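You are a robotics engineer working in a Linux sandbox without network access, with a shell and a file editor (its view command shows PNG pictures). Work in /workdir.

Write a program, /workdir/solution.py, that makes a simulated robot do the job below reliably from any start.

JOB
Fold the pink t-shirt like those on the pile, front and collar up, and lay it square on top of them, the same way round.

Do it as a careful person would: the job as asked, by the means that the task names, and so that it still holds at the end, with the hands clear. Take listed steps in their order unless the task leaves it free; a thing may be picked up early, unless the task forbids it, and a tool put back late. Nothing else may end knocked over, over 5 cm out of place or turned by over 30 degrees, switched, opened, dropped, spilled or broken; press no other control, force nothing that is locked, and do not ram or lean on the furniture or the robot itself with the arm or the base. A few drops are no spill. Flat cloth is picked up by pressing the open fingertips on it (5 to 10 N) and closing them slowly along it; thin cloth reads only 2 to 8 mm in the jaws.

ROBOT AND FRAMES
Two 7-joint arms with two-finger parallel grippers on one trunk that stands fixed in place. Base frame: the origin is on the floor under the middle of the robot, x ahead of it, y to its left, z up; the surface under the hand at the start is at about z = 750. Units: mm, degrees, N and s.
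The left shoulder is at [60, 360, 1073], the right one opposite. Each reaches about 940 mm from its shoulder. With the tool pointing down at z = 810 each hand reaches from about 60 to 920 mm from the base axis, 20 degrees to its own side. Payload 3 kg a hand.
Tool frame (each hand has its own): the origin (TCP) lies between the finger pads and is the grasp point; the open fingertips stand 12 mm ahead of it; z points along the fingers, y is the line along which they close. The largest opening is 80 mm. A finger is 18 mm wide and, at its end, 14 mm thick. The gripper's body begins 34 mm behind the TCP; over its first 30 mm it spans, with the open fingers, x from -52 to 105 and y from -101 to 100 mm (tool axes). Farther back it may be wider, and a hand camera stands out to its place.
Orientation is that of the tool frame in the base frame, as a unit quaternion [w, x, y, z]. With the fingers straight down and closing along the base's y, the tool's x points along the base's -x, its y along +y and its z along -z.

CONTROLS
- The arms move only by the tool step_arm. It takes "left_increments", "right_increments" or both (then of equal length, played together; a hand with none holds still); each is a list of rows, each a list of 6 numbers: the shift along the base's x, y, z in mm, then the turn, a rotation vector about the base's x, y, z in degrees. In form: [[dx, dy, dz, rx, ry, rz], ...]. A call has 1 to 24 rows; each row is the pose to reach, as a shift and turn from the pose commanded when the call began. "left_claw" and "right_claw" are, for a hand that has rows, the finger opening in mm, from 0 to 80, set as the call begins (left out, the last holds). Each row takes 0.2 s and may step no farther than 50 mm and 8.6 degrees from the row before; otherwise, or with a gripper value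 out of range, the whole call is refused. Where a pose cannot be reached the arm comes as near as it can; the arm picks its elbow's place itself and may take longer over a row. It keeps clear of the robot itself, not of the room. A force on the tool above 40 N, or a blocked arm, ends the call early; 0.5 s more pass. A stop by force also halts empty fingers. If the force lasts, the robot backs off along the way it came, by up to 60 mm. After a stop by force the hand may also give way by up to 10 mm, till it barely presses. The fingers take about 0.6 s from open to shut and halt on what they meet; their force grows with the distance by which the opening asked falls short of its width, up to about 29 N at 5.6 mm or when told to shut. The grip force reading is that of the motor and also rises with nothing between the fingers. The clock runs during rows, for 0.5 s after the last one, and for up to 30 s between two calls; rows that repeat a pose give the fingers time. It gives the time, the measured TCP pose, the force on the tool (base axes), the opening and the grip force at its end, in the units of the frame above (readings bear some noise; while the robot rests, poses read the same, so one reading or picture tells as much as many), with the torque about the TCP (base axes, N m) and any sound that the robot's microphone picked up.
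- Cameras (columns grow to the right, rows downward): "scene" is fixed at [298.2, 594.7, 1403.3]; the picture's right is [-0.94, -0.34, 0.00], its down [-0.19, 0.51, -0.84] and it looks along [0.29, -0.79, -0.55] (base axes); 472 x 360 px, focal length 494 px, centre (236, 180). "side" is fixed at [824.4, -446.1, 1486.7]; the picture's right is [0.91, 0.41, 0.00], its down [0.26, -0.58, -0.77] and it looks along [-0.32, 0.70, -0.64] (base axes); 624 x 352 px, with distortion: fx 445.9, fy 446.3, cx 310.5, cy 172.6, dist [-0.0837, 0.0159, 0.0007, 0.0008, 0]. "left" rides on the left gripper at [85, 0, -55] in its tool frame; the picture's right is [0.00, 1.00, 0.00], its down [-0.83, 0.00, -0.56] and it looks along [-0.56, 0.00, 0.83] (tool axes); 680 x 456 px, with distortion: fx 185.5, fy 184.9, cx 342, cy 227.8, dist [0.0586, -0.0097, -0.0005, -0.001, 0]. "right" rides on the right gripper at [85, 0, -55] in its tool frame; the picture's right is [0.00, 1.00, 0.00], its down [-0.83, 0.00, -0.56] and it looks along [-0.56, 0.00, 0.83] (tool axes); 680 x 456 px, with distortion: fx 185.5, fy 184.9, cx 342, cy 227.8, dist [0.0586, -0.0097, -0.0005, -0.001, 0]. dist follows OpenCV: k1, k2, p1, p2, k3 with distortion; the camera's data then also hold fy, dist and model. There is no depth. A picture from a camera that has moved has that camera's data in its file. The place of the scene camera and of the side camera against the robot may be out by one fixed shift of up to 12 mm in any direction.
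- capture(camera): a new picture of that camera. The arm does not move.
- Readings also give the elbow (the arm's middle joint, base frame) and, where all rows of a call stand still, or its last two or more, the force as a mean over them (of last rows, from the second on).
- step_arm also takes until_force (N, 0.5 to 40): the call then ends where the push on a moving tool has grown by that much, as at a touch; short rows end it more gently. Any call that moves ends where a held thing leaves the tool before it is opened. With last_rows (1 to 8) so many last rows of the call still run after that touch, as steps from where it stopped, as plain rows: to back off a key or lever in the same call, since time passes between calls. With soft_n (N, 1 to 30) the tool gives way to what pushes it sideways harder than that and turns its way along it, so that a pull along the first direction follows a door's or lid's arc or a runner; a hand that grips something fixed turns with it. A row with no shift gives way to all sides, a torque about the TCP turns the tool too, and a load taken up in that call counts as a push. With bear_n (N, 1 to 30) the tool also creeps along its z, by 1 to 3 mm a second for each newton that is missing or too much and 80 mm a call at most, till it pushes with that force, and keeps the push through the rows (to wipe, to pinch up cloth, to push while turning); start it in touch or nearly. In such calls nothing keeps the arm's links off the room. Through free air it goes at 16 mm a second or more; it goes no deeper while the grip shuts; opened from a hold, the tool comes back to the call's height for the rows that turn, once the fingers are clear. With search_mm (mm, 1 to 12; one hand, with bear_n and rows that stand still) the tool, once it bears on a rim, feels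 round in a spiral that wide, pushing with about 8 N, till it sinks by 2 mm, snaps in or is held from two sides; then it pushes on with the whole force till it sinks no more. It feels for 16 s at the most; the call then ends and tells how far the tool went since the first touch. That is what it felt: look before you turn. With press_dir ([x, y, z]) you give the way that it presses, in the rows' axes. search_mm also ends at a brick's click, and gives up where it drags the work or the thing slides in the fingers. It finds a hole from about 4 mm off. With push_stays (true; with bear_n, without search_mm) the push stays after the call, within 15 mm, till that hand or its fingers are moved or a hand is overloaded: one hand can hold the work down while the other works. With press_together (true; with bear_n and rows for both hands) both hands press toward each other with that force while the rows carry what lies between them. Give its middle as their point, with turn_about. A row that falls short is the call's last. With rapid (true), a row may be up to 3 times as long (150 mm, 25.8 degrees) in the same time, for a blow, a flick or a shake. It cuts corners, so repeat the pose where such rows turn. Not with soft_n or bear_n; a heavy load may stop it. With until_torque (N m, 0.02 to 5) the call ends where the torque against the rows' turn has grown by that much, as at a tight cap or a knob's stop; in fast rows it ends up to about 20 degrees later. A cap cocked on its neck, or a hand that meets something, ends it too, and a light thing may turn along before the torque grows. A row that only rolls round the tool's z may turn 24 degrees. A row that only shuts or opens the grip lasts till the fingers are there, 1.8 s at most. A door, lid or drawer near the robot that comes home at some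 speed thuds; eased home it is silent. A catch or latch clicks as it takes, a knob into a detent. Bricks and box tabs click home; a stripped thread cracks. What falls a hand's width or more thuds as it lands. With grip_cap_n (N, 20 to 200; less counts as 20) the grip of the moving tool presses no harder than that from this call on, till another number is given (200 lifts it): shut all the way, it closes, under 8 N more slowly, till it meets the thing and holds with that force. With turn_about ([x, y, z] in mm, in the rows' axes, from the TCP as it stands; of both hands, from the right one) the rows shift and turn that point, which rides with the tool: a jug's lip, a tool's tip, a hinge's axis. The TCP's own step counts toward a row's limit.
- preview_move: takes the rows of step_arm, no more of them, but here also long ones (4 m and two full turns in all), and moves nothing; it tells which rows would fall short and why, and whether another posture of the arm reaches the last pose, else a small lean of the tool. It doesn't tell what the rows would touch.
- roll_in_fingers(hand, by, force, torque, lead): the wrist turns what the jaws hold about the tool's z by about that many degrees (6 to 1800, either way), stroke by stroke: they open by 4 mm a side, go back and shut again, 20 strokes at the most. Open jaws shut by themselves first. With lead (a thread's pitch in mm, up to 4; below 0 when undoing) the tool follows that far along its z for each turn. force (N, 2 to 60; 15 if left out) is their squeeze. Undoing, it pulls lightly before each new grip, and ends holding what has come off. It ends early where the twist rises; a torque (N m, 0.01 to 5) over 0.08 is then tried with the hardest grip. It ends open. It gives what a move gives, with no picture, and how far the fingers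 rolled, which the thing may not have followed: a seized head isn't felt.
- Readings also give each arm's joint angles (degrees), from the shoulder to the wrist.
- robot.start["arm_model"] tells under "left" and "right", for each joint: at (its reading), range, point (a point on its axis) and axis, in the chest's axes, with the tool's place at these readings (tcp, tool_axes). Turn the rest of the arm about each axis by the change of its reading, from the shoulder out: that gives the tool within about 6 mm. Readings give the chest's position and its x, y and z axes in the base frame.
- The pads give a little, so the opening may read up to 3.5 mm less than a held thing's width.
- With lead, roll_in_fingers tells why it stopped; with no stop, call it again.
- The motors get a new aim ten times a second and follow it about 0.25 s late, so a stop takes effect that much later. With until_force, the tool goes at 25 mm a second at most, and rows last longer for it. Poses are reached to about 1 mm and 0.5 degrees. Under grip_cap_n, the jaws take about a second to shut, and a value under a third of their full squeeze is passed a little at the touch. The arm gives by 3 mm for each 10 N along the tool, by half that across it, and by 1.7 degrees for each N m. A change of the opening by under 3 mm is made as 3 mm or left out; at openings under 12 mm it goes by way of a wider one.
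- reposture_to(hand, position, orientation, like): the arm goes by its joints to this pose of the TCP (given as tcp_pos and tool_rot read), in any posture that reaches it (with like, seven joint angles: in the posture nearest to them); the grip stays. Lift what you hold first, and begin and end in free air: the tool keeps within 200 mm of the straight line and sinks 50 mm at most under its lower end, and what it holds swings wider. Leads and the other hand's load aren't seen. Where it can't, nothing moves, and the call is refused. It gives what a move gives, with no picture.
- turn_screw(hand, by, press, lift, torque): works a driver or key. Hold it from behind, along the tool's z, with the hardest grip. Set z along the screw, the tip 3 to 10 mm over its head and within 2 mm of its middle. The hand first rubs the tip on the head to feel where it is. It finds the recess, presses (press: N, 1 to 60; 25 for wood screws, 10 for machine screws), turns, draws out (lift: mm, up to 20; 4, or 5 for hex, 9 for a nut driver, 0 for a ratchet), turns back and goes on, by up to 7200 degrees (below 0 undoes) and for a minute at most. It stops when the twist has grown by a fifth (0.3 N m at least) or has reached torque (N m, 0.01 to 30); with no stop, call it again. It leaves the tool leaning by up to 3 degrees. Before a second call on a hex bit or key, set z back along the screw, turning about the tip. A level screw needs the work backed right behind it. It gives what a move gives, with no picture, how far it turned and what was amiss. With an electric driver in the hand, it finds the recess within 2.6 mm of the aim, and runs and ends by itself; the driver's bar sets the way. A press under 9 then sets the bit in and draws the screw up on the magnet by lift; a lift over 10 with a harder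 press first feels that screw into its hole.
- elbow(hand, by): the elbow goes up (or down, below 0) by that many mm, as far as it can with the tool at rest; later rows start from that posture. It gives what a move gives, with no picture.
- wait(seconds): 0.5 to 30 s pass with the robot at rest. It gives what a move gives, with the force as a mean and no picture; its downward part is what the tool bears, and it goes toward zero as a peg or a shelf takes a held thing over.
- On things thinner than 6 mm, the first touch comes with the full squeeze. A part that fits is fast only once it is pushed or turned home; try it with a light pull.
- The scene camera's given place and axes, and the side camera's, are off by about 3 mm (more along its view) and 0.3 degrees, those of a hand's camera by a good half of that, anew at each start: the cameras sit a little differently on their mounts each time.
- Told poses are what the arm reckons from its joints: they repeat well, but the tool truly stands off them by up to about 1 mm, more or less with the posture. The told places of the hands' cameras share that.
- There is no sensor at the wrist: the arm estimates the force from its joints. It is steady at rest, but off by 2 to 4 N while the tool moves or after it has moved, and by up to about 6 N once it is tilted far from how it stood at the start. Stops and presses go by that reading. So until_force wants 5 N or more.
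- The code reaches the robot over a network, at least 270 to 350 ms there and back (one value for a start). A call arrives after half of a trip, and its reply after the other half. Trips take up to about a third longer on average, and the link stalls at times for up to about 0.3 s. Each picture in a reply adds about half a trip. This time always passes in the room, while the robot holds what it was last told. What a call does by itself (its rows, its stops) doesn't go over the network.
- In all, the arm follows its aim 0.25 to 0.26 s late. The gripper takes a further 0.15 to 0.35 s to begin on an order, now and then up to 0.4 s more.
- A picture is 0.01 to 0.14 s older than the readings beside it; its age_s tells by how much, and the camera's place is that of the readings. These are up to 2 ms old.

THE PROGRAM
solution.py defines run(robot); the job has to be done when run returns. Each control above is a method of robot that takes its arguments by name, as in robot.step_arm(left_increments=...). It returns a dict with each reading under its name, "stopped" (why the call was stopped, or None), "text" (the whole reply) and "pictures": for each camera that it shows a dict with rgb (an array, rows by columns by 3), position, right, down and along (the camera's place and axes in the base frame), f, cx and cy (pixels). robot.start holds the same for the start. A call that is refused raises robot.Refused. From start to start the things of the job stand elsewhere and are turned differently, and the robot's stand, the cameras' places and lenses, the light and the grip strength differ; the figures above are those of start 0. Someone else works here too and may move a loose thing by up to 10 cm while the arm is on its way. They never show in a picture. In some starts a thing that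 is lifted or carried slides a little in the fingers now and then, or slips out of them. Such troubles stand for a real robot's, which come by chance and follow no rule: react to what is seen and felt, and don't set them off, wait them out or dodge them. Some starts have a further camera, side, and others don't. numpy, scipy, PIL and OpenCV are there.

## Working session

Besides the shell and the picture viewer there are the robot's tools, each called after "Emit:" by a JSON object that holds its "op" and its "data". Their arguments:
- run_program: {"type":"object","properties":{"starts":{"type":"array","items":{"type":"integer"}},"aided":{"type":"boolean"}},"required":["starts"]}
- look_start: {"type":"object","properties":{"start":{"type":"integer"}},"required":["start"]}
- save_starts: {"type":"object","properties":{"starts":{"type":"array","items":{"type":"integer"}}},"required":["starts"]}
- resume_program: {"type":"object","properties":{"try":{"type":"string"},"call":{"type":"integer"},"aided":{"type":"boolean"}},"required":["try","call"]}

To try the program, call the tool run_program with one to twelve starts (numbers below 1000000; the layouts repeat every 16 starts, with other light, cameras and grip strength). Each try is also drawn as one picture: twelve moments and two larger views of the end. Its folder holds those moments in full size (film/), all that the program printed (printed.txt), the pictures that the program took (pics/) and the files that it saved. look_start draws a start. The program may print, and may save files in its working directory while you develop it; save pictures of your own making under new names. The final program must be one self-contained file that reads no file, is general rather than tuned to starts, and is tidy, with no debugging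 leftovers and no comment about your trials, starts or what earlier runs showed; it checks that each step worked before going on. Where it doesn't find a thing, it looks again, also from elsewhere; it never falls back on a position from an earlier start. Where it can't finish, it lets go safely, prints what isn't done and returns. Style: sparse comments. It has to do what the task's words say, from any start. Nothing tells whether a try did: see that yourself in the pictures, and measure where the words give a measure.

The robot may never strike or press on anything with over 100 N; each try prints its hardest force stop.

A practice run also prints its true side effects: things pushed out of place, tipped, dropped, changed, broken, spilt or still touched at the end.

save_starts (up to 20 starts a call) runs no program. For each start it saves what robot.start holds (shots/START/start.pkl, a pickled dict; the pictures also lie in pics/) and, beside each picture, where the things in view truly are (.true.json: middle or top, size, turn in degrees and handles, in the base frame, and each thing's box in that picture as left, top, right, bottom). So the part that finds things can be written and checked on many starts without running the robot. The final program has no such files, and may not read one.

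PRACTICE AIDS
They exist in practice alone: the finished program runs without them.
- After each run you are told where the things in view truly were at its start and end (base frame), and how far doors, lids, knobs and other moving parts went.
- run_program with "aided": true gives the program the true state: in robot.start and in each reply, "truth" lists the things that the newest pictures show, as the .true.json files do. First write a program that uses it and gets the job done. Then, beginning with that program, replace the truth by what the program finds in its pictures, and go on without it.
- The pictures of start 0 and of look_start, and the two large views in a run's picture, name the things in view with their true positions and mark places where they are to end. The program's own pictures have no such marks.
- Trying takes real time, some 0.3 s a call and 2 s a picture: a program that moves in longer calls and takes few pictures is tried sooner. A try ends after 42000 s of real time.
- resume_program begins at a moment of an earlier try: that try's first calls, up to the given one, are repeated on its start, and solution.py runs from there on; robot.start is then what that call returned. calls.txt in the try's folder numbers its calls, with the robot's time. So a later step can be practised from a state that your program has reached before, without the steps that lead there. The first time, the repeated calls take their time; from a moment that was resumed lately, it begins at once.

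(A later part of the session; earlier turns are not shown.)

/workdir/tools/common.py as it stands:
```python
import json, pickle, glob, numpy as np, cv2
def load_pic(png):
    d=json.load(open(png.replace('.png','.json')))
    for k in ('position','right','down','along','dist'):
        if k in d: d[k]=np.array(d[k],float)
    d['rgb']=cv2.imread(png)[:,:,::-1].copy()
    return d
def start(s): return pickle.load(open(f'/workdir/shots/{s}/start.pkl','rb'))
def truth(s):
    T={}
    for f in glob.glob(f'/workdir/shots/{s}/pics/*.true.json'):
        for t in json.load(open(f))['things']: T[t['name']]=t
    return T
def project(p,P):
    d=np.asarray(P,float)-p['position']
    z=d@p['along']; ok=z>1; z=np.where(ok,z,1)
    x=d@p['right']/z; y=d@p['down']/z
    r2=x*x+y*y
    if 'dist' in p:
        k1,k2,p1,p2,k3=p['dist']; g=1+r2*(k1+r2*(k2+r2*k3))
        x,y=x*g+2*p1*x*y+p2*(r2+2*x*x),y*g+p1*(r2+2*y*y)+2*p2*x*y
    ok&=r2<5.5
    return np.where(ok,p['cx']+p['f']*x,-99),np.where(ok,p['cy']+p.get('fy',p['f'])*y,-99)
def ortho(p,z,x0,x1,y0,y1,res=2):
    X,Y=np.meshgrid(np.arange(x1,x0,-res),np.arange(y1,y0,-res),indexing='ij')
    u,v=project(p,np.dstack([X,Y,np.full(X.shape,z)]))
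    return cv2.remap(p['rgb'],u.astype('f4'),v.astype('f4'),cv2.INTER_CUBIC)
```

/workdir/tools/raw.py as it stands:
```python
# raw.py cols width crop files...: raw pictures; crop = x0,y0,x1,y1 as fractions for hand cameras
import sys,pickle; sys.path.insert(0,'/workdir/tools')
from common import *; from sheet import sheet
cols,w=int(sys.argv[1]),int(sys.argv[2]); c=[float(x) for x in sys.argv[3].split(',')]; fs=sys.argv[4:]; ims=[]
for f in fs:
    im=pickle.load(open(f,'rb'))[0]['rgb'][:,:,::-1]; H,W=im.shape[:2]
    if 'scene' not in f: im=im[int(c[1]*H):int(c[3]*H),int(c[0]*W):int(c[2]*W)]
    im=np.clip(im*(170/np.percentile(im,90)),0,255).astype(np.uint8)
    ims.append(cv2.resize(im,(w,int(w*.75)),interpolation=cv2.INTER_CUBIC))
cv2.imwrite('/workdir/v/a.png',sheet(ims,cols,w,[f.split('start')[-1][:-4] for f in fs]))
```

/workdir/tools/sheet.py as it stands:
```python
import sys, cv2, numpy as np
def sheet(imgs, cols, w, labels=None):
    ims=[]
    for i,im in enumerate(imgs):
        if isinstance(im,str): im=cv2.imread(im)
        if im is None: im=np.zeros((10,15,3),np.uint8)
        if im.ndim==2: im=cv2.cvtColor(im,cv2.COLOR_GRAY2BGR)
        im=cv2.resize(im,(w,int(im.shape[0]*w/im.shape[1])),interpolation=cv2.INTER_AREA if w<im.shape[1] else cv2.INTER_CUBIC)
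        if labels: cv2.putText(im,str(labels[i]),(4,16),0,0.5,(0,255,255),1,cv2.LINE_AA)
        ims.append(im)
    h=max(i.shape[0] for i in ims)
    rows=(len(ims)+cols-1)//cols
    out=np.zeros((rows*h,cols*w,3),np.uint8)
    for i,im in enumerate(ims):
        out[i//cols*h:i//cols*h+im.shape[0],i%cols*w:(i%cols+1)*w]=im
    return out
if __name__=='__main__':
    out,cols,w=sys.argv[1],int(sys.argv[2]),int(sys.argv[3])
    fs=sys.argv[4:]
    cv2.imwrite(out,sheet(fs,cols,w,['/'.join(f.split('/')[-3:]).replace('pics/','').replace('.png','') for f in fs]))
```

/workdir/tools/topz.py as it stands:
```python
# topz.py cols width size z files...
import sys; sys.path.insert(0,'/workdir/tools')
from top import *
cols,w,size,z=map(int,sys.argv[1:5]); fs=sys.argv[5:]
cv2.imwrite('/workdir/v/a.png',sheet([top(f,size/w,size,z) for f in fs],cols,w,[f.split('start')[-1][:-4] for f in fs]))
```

View /workdir/v/a.png

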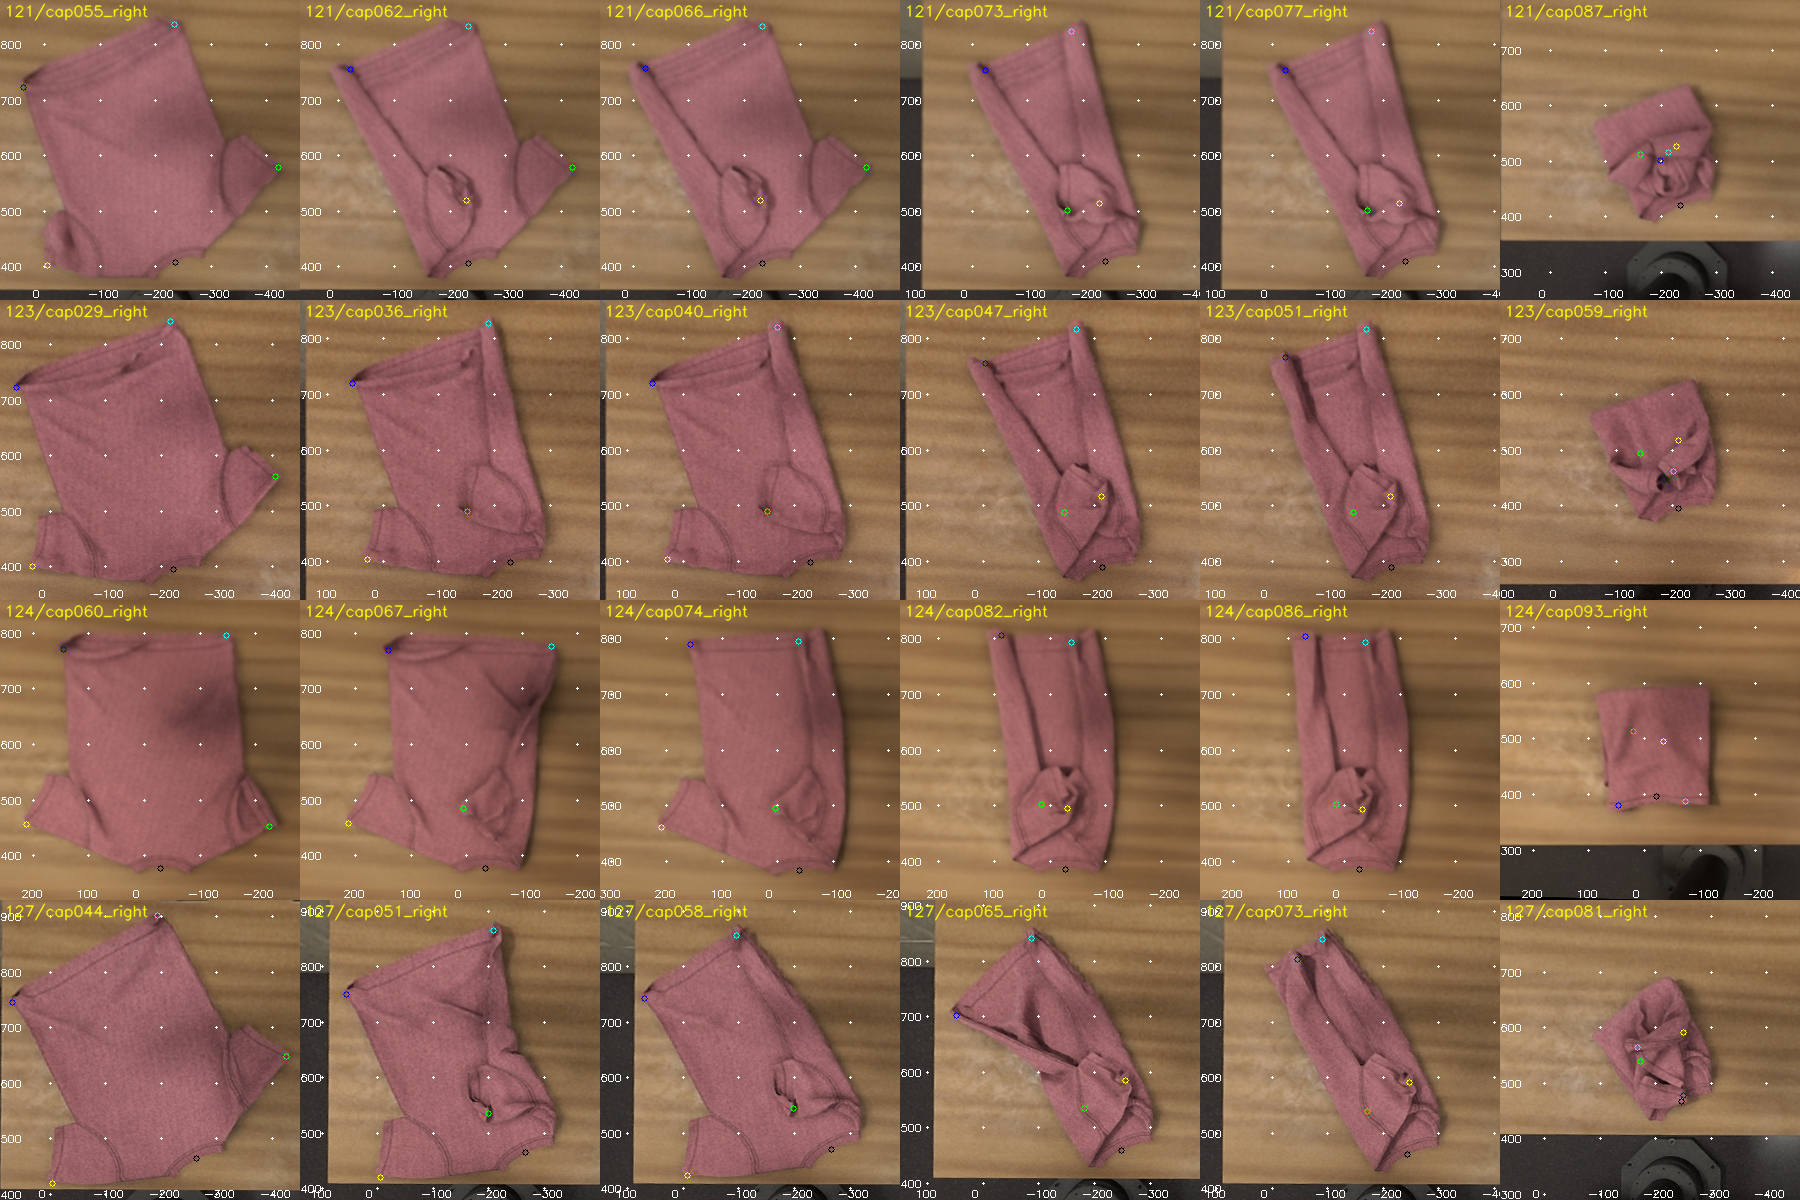

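```bash
cd /workdir && f() { printf "runs/016_start%s/cap%03d_right.pkl " $1 $2; }; python tools/topz.py 6 300 540 758 $(f 119 38; f 119 45; f 119 53; f 119 57; f 119 66; f 119 76; f 122 69; f 122 76; f 122 84; f 122 92; f 122 100; f 122 111; f 125 60; f 125 68; f 125 76; f 125 85; f 125 93; f 125 100); sed -n '/#100 cap/,/#108/p' runs/016_start125/log.txt | cut -c1-220; ls runs/016_start124/
```

```text
#100 cap right [[806,52,760],[827,-63,775],[587,-124,764],[608,-203,777]] neck [465,-206,752] open 0.51 top 788.0
  SLAB [656.4,-123.3] angle 208.2 LxW 423.4 186.8 over 11.8 fill 94.9
#101 press<pinch t=260.9 +5.6 12r 11s l [776,30,876] f[-3,4,-3] g41.8 j3=36 | r [848,-83,872] f[2,-4,3] g41.6 j3=30 
  MISHAP an arm fell short
#102 look<let_go t=262.6 +1.7 11r 4s l [777,30,898] f[1,2,-1] g45.8 j3=38 | r [846,-81,903] f[-1,-2,1] g45.6 j3=31 
  MISHAP an arm fell short
#103 look<let_go t=264.9 +2.3 11r 6s l [760,30,1000] f[1,1,1] g45.8 j3=39 | r [820,-115,1001] f[-2,0,0] g45.6 j3=52 
  MISHAP an arm fell short
#104 look<let_go t=266.1 +1.2 11r 4s l [760,30,1008] f[2,0,1] g45.8 j3=39 | r [819,-115,1023] f[1,0,-1] g45.6 j3=52 
  MISHAP an arm fell short
#105 look<let_go t=267.6 +1.5 11r 4s l [759,31,1044] f[2,0,0] g45.8 j3=44 | r [819,-115,1058] f[-1,-1,-1] g45.6 j3=52 
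  MISHAP an arm fell short
#106 look<let_go t=268.8 +1.2 10r 3s l [760,31,1053] f[4,1,1] g45.8 j3=44 | r [820,-115,1067] f[-2,1,-2] g45.6 j3=52 
  MISHAP an arm fell short
#107 look<let_go t=270.0 +1.2 10r 3s l [759,31,1053] f[3,1,0] g45.8 j3=44 | r [820,-115,1067] f[-1,-1,-1] g45.6 j3=52 stopped in row 2 (left hand): the arm was blocked (arm near the other arm); the commanded pose is now 
  MISHAP stopped in row 2 (left hand): the arm was blocked (arm near the other arm); the commanded pose is now the measured one
#108 look<let_go t=271.2 +1.2 10r 3s l [759,31,1063] f[2,1,-1] g45.8 j3=44 | r [820,-115,1077] f[-1,1,-1] g45.6 j3=52 
calls.txt
cap002_left.pkl
cap003_right.pkl
cap005_right.pkl
cap010_right.pkl
cap015_left.pkl
cap022_left.pkl
cap023_right.pkl
cap028_left.pkl
cap034_right.pkl
cap042_left.pkl
cap043_right.pkl
cap051_left.pkl
cap052_right.pkl
cap059_left.pkl
cap060_right.pkl
cap066_left.pkl
cap067_right.pkl
cap073_left.pkl
cap074_right.pkl
cap081_left.pkl
cap082_right.pkl
cap085_left.pkl
cap086_right.pkl
cap092_left.pkl
cap093_right.pkl
cap095_right.pkl
cap102_right.pkl
cap105_right.pkl
cap108_right.pkl
cap111_right.pkl
film
film.png
log.txt
peek064_right.pkl
peek071_right.pkl
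peek079_left.pkl
peek090_left.pkl
peek100_right.pkl
pics
printed.txt
solution.py
```

View /workdir/v/a.png

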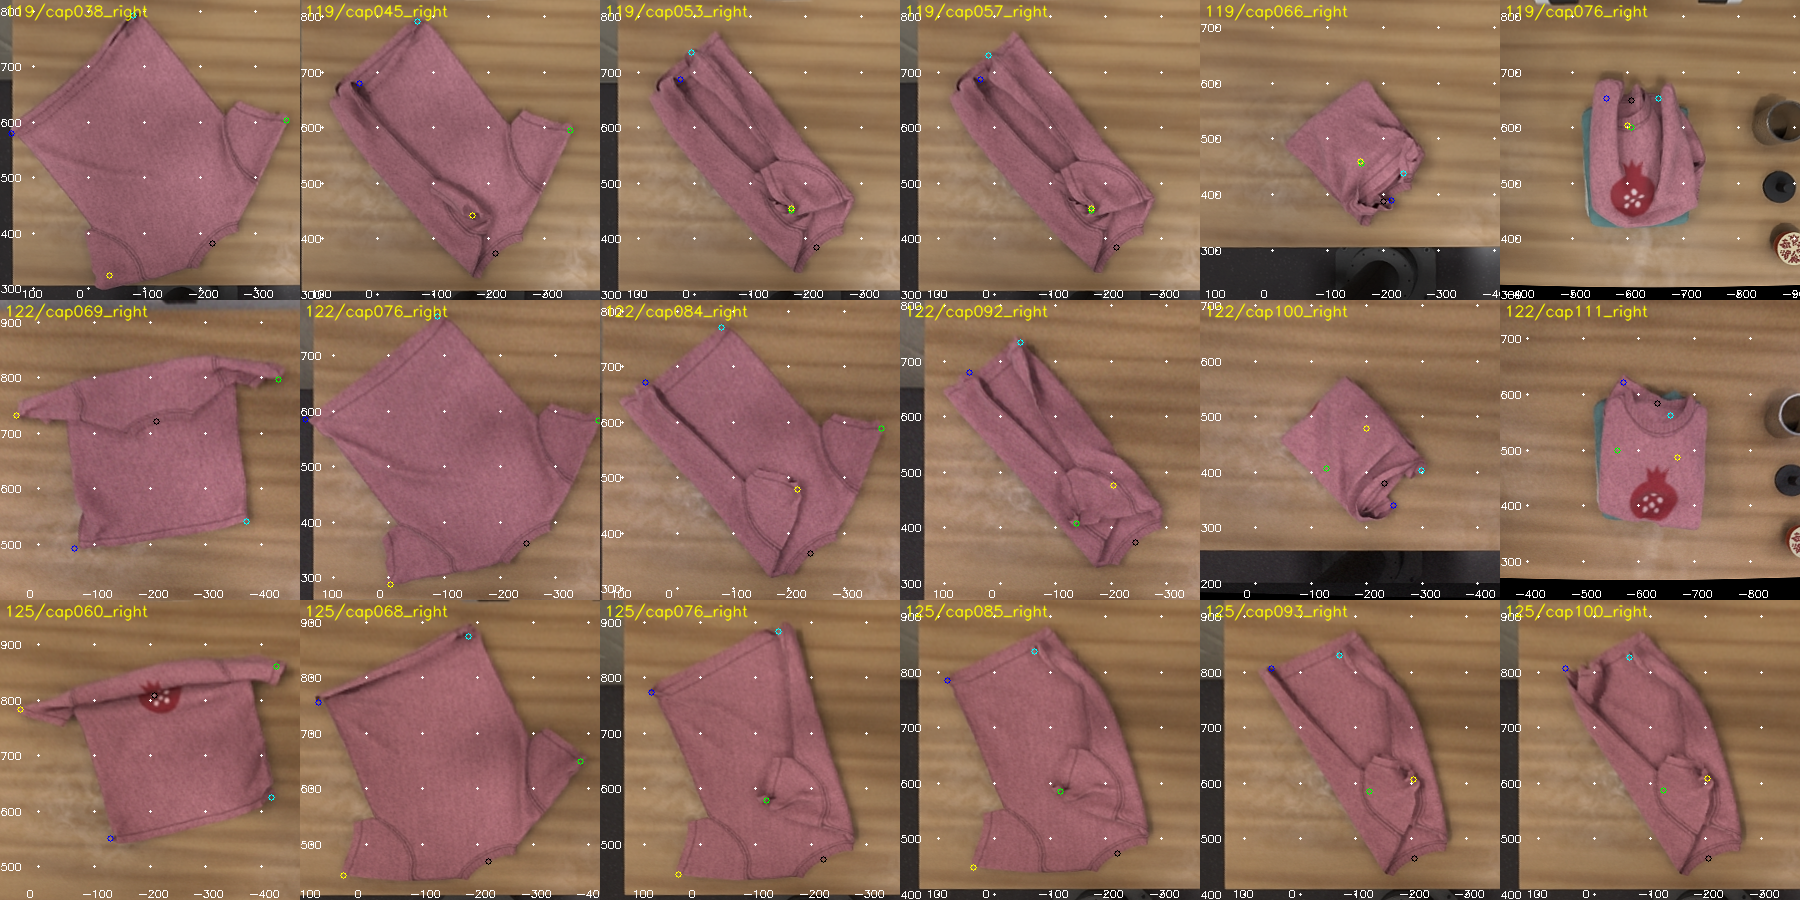

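```bash
cd /workdir && for s in 113 119 124 117 118 122 123 127 114 121; do echo == $s; grep -E "<stack|stack |peek|inspect<stack" runs/016_start$s/log.txt | awk '/press<pinch/{next}1' | tail -6 | cut -c1-190; done
```

```text
== 113
#91 peek left [[497,-8,795],[469,-27,800],[516,27,755],[533,-42,761]] neck [436,-30,752] open 0.24 top 809.0
#98 pinch<stack t=235.5 +1.7 1r 31s r [625,5,771] f[-3,0,0] g3.1 j3=42 
#99 stack t=240.8 +5.3 22r 92s r [778,-407,1029] f[0,-1,-1] g3.1 j3=53 
#100 stack t=244.1 +3.3 12r 67s r [551,-416,823] f[0,1,0] g3.1 j3=52 
#101 peek right [[724,-316,797],[707,-455,793],[696,-386,832],[676,-438,821]] neck [733,-423,794] open 0.22 top 864.0
#102 inspect<stack t=249.1 +5.0 11r 55s r [696,-414,1092] f[-1,-1,1] g44.0 j3=50 
== 119
#70 pinch<stack t=173.9 +1.6 1r 47s r [548,-99,771] f[0,-2,4] g4.3 j3=22 
#71 stack t=179.5 +5.6 24r 118s r [655,-524,1035] f[-1,-1,0] g4.0 j3=14 
#72 stack t=181.6 +2.1 7r 38s r [708,-610,1034] f[0,0,-2] g4.0 j3=13 
#73 stack t=184.8 +3.2 12r 67s r [447,-619,824] f[-1,-2,0] g4.0 j3=8 
#74 peek right [[652,-561,792],[653,-656,793],[599,-607,816],[602,-599,819]] neck [647,-606,824] open 0.23 top 852.0
#75 inspect<stack t=188.9 +4.1 11r 59s r [595,-616,1093] f[0,-1,1] g44.0 j3=13 
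== 124
#90 peek left [[417,42,783],[425,-68,803],[514,19,760],[495,-35,783]] neck [397,-21,752] open 0.25 top 811.0
#97 pinch<stack t=231.1 +1.9 1r 45s r [584,-21,771] f[0,-1,2] g3.4 j3=41 
#98 stack t=236.3 +5.2 22r 94s r [685,-410,1040] f[-1,0,-2] g3.4 j3=73 
#99 stack t=239.6 +3.3 12r 63s r [448,-418,822] f[0,0,-1] g3.4 j3=69 
#100 peek right [[607,-395,793],[661,-480,790],[590,-378,834],[617,-408,814]] neck [637,-413,803] open 0.25 top 856.0
#101 inspect<stack t=243.2 +3.6 8r 48s r [599,-415,1093] f[-1,-1,-1] g43.6 j3=73 
== 117
#65 peek left [[380,-195,783],[431,-340,784],[480,-189,757],[489,-306,768]] neck [367,-277,752] open 0.25 top 800.0
#72 pinch<stack t=166.0 +1.6 1r 85s r [545,-226,772] f[0,1,2] g4.6 j3=23 
#73 stack t=171.4 +5.4 23r 249s r [706,-707,1027] f[0,1,0] g4.6 j3=16 
#74 stack t=175.4 +4.0 12r 135s r [453,-717,823] f[1,1,0] g4.6 j3=12 
#75 peek right [[649,-665,804],[652,-794,809],[512,-671,820],[522,-782,805]] neck [641,-709,793] open 0.24 top 838.0
#76 inspect<stack t=178.7 +3.3 8r 60s r [597,-714,1094] f[-1,2,0] g44.4 j3=6 
== 118
#68 peek left [[409,-111,791],[449,-255,786],[504,-119,766],[517,-200,771]] neck [403,-184,752] open 0.24 top 815.0
#76 pinch<stack t=176.0 +1.4 1r 54s r [585,-134,771] f[0,1,4] g3.8 j3=31 
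#77 stack t=181.4 +5.4 23r 137s r [760,-607,1035] f[0,1,-1] g3.8 j3=29 
#78 stack t=184.6 +3.2 12r 90s r [498,-616,824] f[1,1,0] g3.8 j3=27 
#79 peek right [[692,-559,806],[709,-674,809],[568,-579,813],[580,-663,797]] neck [686,-613,812] open 0.25 top 841.0
#80 inspect<stack t=188.6 +4.0 11r 68s r [645,-613,1094] f[-1,2,-1] g43.7 j3=30 
== 122
#105 pinch<stack t=273.5 +1.4 1r 41s r [509,-115,770] f[0,1,6] g3.9 j3=36 
#106 stack t=279.3 +5.8 24r 112s r [602,-510,1050] f[0,1,-1] g3.9 j3=38 
#107 stack t=281.7 +2.4 8r 35s r [669,-609,1049] f[-1,0,-2] g3.9 j3=35 
#108 stack t=285.1 +3.4 13r 70s r [393,-619,823] f[1,-1,0] g3.9 j3=28 
#109 peek right [[622,-573,799],[560,-656,803],[496,-561,810],[483,-670,817]] neck [581,-634,804] open 0.23 top 833.0
#110 inspect<stack t=288.5 +3.4 8r 42s r [548,-615,1092] f[-1,1,0] g43.7 j3=40 
== 123
#56 peek right [[453,-192,794],[459,-205,802],[493,-144,757],[517,-213,767]] neck [395,-212,752] open 0.25 top 822.0
#63 pinch<stack t=142.7 +2.4 1r 175s r [584,-162,772] f[0,0,4] g5.4 j3=6 
#64 stack t=148.0 +5.3 22r 188s r [666,-608,1044] f[1,0,-1] g5.3 j3=-14 
#65 stack t=152.1 +4.1 13r 110s r [393,-618,823] f[1,2,0] g5.3 j3=-16 
#66 peek right [[544,-499,776],[556,-690,807],[457,-568,813],[462,-642,806]] neck [560,-624,795] open 0.26 top 851.0
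#67 inspect<stack t=156.2 +4.1 8r 77s r [546,-616,1092] f[-1,0,1] g44.3 j3=-12 
== 127
#78 peek right [[502,-239,803],[567,-170,815],[538,-172,766],[590,-250,773]] neck [467,-247,752] open 0.23 top 818.0
#85 pinch<stack t=210.0 +2.2 1r 62s r [631,-166,771] f[-1,-1,6] g4.3 j3=44 
#86 stack t=215.5 +5.5 23r 125s r [779,-664,1036] f[-1,-1,0] g4.3 j3=50 
#87 stack t=218.7 +3.2 12r 92s r [546,-672,823] f[0,-1,2] g4.3 j3=52 
#88 peek right [[713,-626,807],[698,-789,775],[634,-640,824],[615,-732,797]] neck [731,-670,794] open 0.23 top 852.0
#89 inspect<stack t=223.8 +5.1 11r 74s r [694,-670,1092] f[0,0,1] g44.2 j3=40 
== 114
#83 peek right [[565,-122,790],[497,-217,796],[522,-160,768],[558,-204,756]] neck [417,-204,752] open 0.25 top 821.0
#90 pinch<stack t=204.6 +2.2 1r 55s r [603,-161,772] f[-1,0,4] g4.2 j3=16 
#91 stack t=210.8 +6.2 23r 105s r [683,-660,1040] f[-2,-2,-1] g4.2 j3=4 
#92 stack t=214.0 +3.2 12r 66s r [444,-669,823] f[0,0,0] g4.2 j3=1 
#93 peek right [[625,-580,800],[658,-734,800],[533,-622,807],[501,-694,807]] neck [653,-680,817] open 0.26 top 858.0
#94 inspect<stack t=218.1 +4.1 8r 56s r [595,-666,1092] f[0,-2,0] g44.1 j3=-2 
== 121
#84 peek right [[498,-198,784],[513,-214,785],[512,-163,767],[525,-227,771]] neck [420,-234,752] open 0.25 top 806.0
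#91 pinch<stack t=242.1 +2.4 1r 62s r [592,-177,771] f[-1,1,3] g5.9 j3=1 
#92 stack t=247.6 +5.5 23r 145s r [758,-659,1032] f[0,1,-1] g5.9 j3=-16 
#93 stack t=250.9 +3.3 12r 92s r [499,-666,822] f[1,1,1] g5.9 j3=-18 
#94 peek right [[689,-582,806],[673,-777,786],[553,-634,808],[562,-694,800]] neck [672,-684,793] open 0.27 top 855.0
#95 inspect<stack t=255.4 +4.5 11r 89s r [646,-663,1092] f[0,0,1] g44.1 j3=-31 
```

```bash
cd /workdir && fs=""; for s in 113 119 124 117 118 122 123 127; do fs="$fs $(ls runs/016_start$s/peek*.pkl | tail -1)"; done; python tools/raw.py 4 450 0.2,0.15,0.8,0.95 $fs
```

```text
(no output)
```

View /workdir/v/a.png

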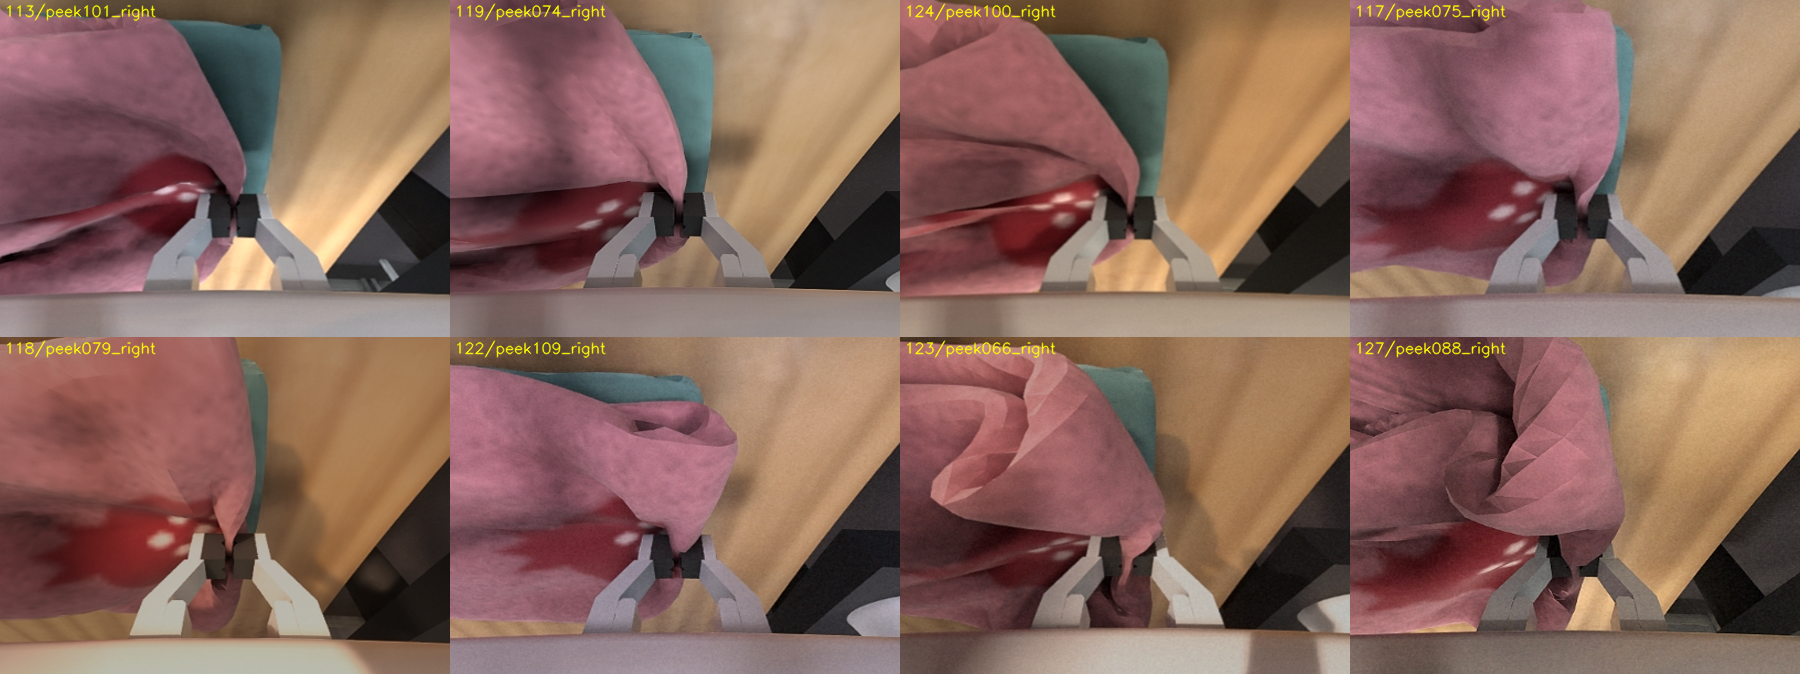

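```bash
cd /workdir && ls runs/016_start124/film runs/016_start123/film; for s in 113 119 124 117 118 122 123 127 114 121; do echo $s $(grep -E "^#[0-9]+ (pinch<stack|stack) " runs/016_start$s/log.txt | awk '{print $3}') '|' $(ls runs/016_start$s/film | tail -5); done; for s in 96 97 105 107 ; do echo $s $(grep -E "^#[0-9]+ (pinch<stack|stack|pinch<carry|carry)" runs/015_start$s/log.txt | awk '{print $3}') '|' $(ls runs/015_start$s/film | tail -5); done
```

```text
runs/016_start123/film:
00_0s.png
01_12s.png
02_24s.png
03_46s.png
04_60s.png
05_76s.png
06_90s.png
07_105s.png
08_118s.png
09_143s.png
10_161s.png
11_177s.png

runs/016_start124/film:
00_0s.png
01_21s.png
02_38s.png
03_62s.png
04_80s.png
05_99s.png
06_112s.png
07_133s.png
08_162s.png
09_195s.png
10_220s.png
11_263s.png
113 t=235.5 t=240.8 t=244.1 | 07_137s.png 08_161s.png 09_194s.png 10_219s.png 11_250s.png
119 t=173.9 t=179.5 t=181.6 t=184.8 | 07_114s.png 08_132s.png 09_154s.png 10_189s.png 11_211s.png
124 t=231.1 t=236.3 t=239.6 | 07_133s.png 08_162s.png 09_195s.png 10_220s.png 11_263s.png
117 t=166.0 t=171.4 t=175.4 | 07_116s.png 08_130s.png 09_150s.png 10_183s.png 11_199s.png
118 t=176.0 t=181.4 t=184.6 | 07_111s.png 08_127s.png 09_147s.png 10_181s.png 11_196s.png
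122 t=273.5 t=279.3 t=281.7 t=285.1 | 07_148s.png 08_182s.png 09_205s.png 10_246s.png 11_293s.png
123 t=142.7 t=148.0 t=152.1 | 07_105s.png 08_118s.png 09_143s.png 10_161s.png 11_177s.png
127 t=210.0 t=215.5 t=218.7 | 07_134s.png 08_161s.png 09_194s.png 10_215s.png 11_245s.png
114 t=204.6 t=210.8 t=214.0 | 07_133s.png 08_161s.png 09_192s.png 10_214s.png 11_238s.png
121 t=242.1 t=247.6 t=250.9 | 07_152s.png 08_182s.png 09_218s.png 10_248s.png 11_278s.png
96 t=163.8 t=169.1 t=173.3 t=179.3 t=185.3 t=189.4 t=193.6 t=198.9 | 07_130s.png 08_154s.png 09_169s.png 10_190s.png 11_200s.png
97 t=177.4 t=183.5 t=187.6 t=191.9 t=198.5 t=201.9 t=206.1 t=210.7 | 07_132s.png 08_157s.png 09_184s.png 10_199s.png 11_211s.png
105 t=177.5 t=182.8 t=187.1 t=191.2 t=198.1 t=201.5 t=205.9 t=209.9 | 07_134s.png 08_160s.png 09_183s.png 10_198s.png 11_210s.png
107 t=206.9 t=212.6 t=216.5 t=221.9 t=226.9 t=230.3 t=234.3 t=238.5 | 07_154s.png 08_184s.png 09_205s.png 10_230s.png 11_239s.png
```

View /workdir/runs/016_start117/film.png

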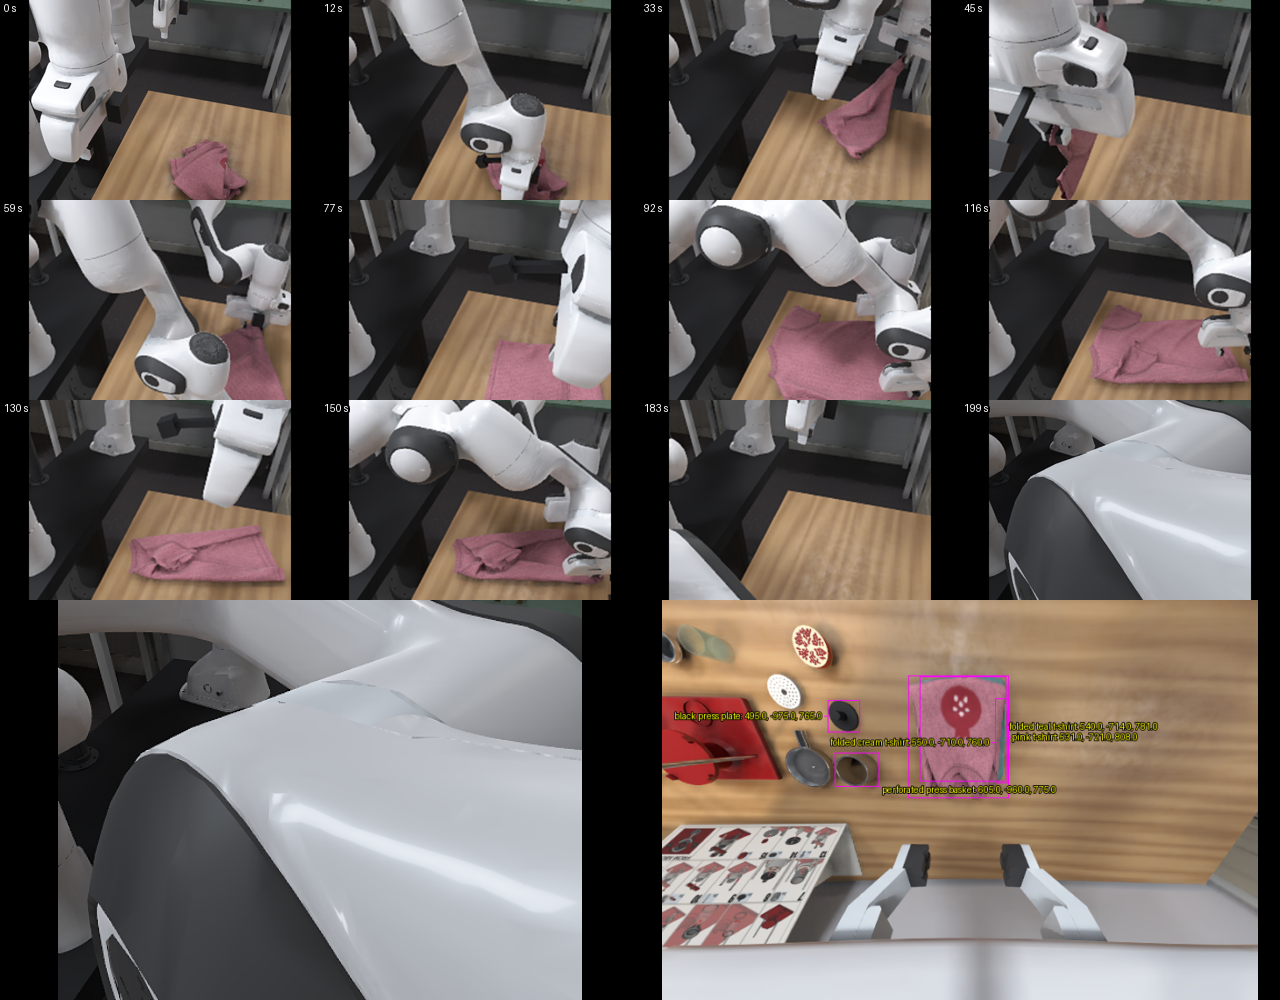

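```bash
cd /workdir && python - <<'E'
import cv2,sys
sys.path.insert(0,'tools')
from sheet import sheet
fs=['runs/015_start96/film/09_169s.png','runs/015_start96/film/10_190s.png','runs/015_start97/film/09_184s.png','runs/015_start97/film/10_199s.png','runs/015_start105/film/09_183s.png','runs/015_start107/film/10_230s.png']
ims=[cv2.resize(cv2.imread(f),(590,450),interpolation=cv2.INTER_CUBIC) for f in fs]
cv2.imwrite('v/a.png',sheet(ims,3,590,[f[14:] for f in fs]))
E
```

```text
(no output)
```

View /workdir/v/a.png

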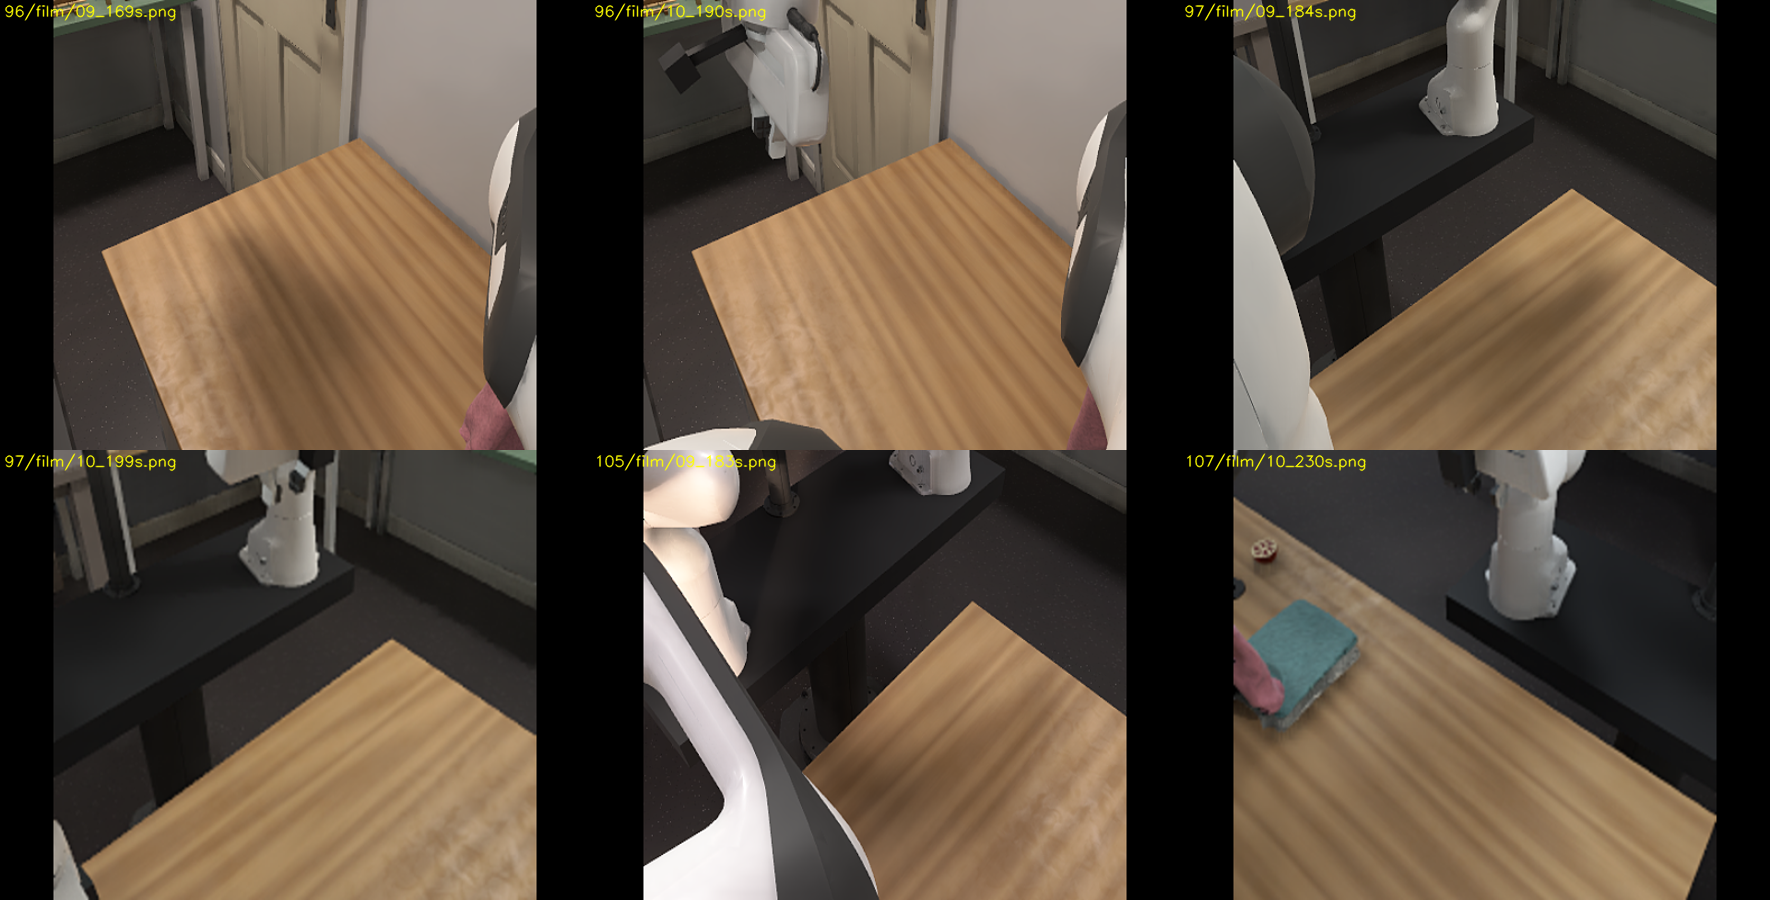

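```bash
cd /workdir && python tools/raw.py 3 620 0.36,0.22,0.64,0.62 runs/016_start113/cap103_right.pkl runs/016_start119/cap076_right.pkl runs/016_start124/cap102_right.pkl runs/016_start117/cap077_right.pkl runs/016_start118/cap081_right.pkl runs/016_start122/cap111_right.pkl; cp v/a.png v/b.png; python tools/raw.py 3 620 0.0,0.0,0.7,1.0 runs/016_start113/peek101_right.pkl runs/016_start119/peek074_right.pkl runs/016_start124/peek100_right.pkl runs/016_start117/peek075_right.pkl runs/016_start118/peek079_right.pkl runs/016_start122/peek109_right.pkl
```

```text
(no output)
```

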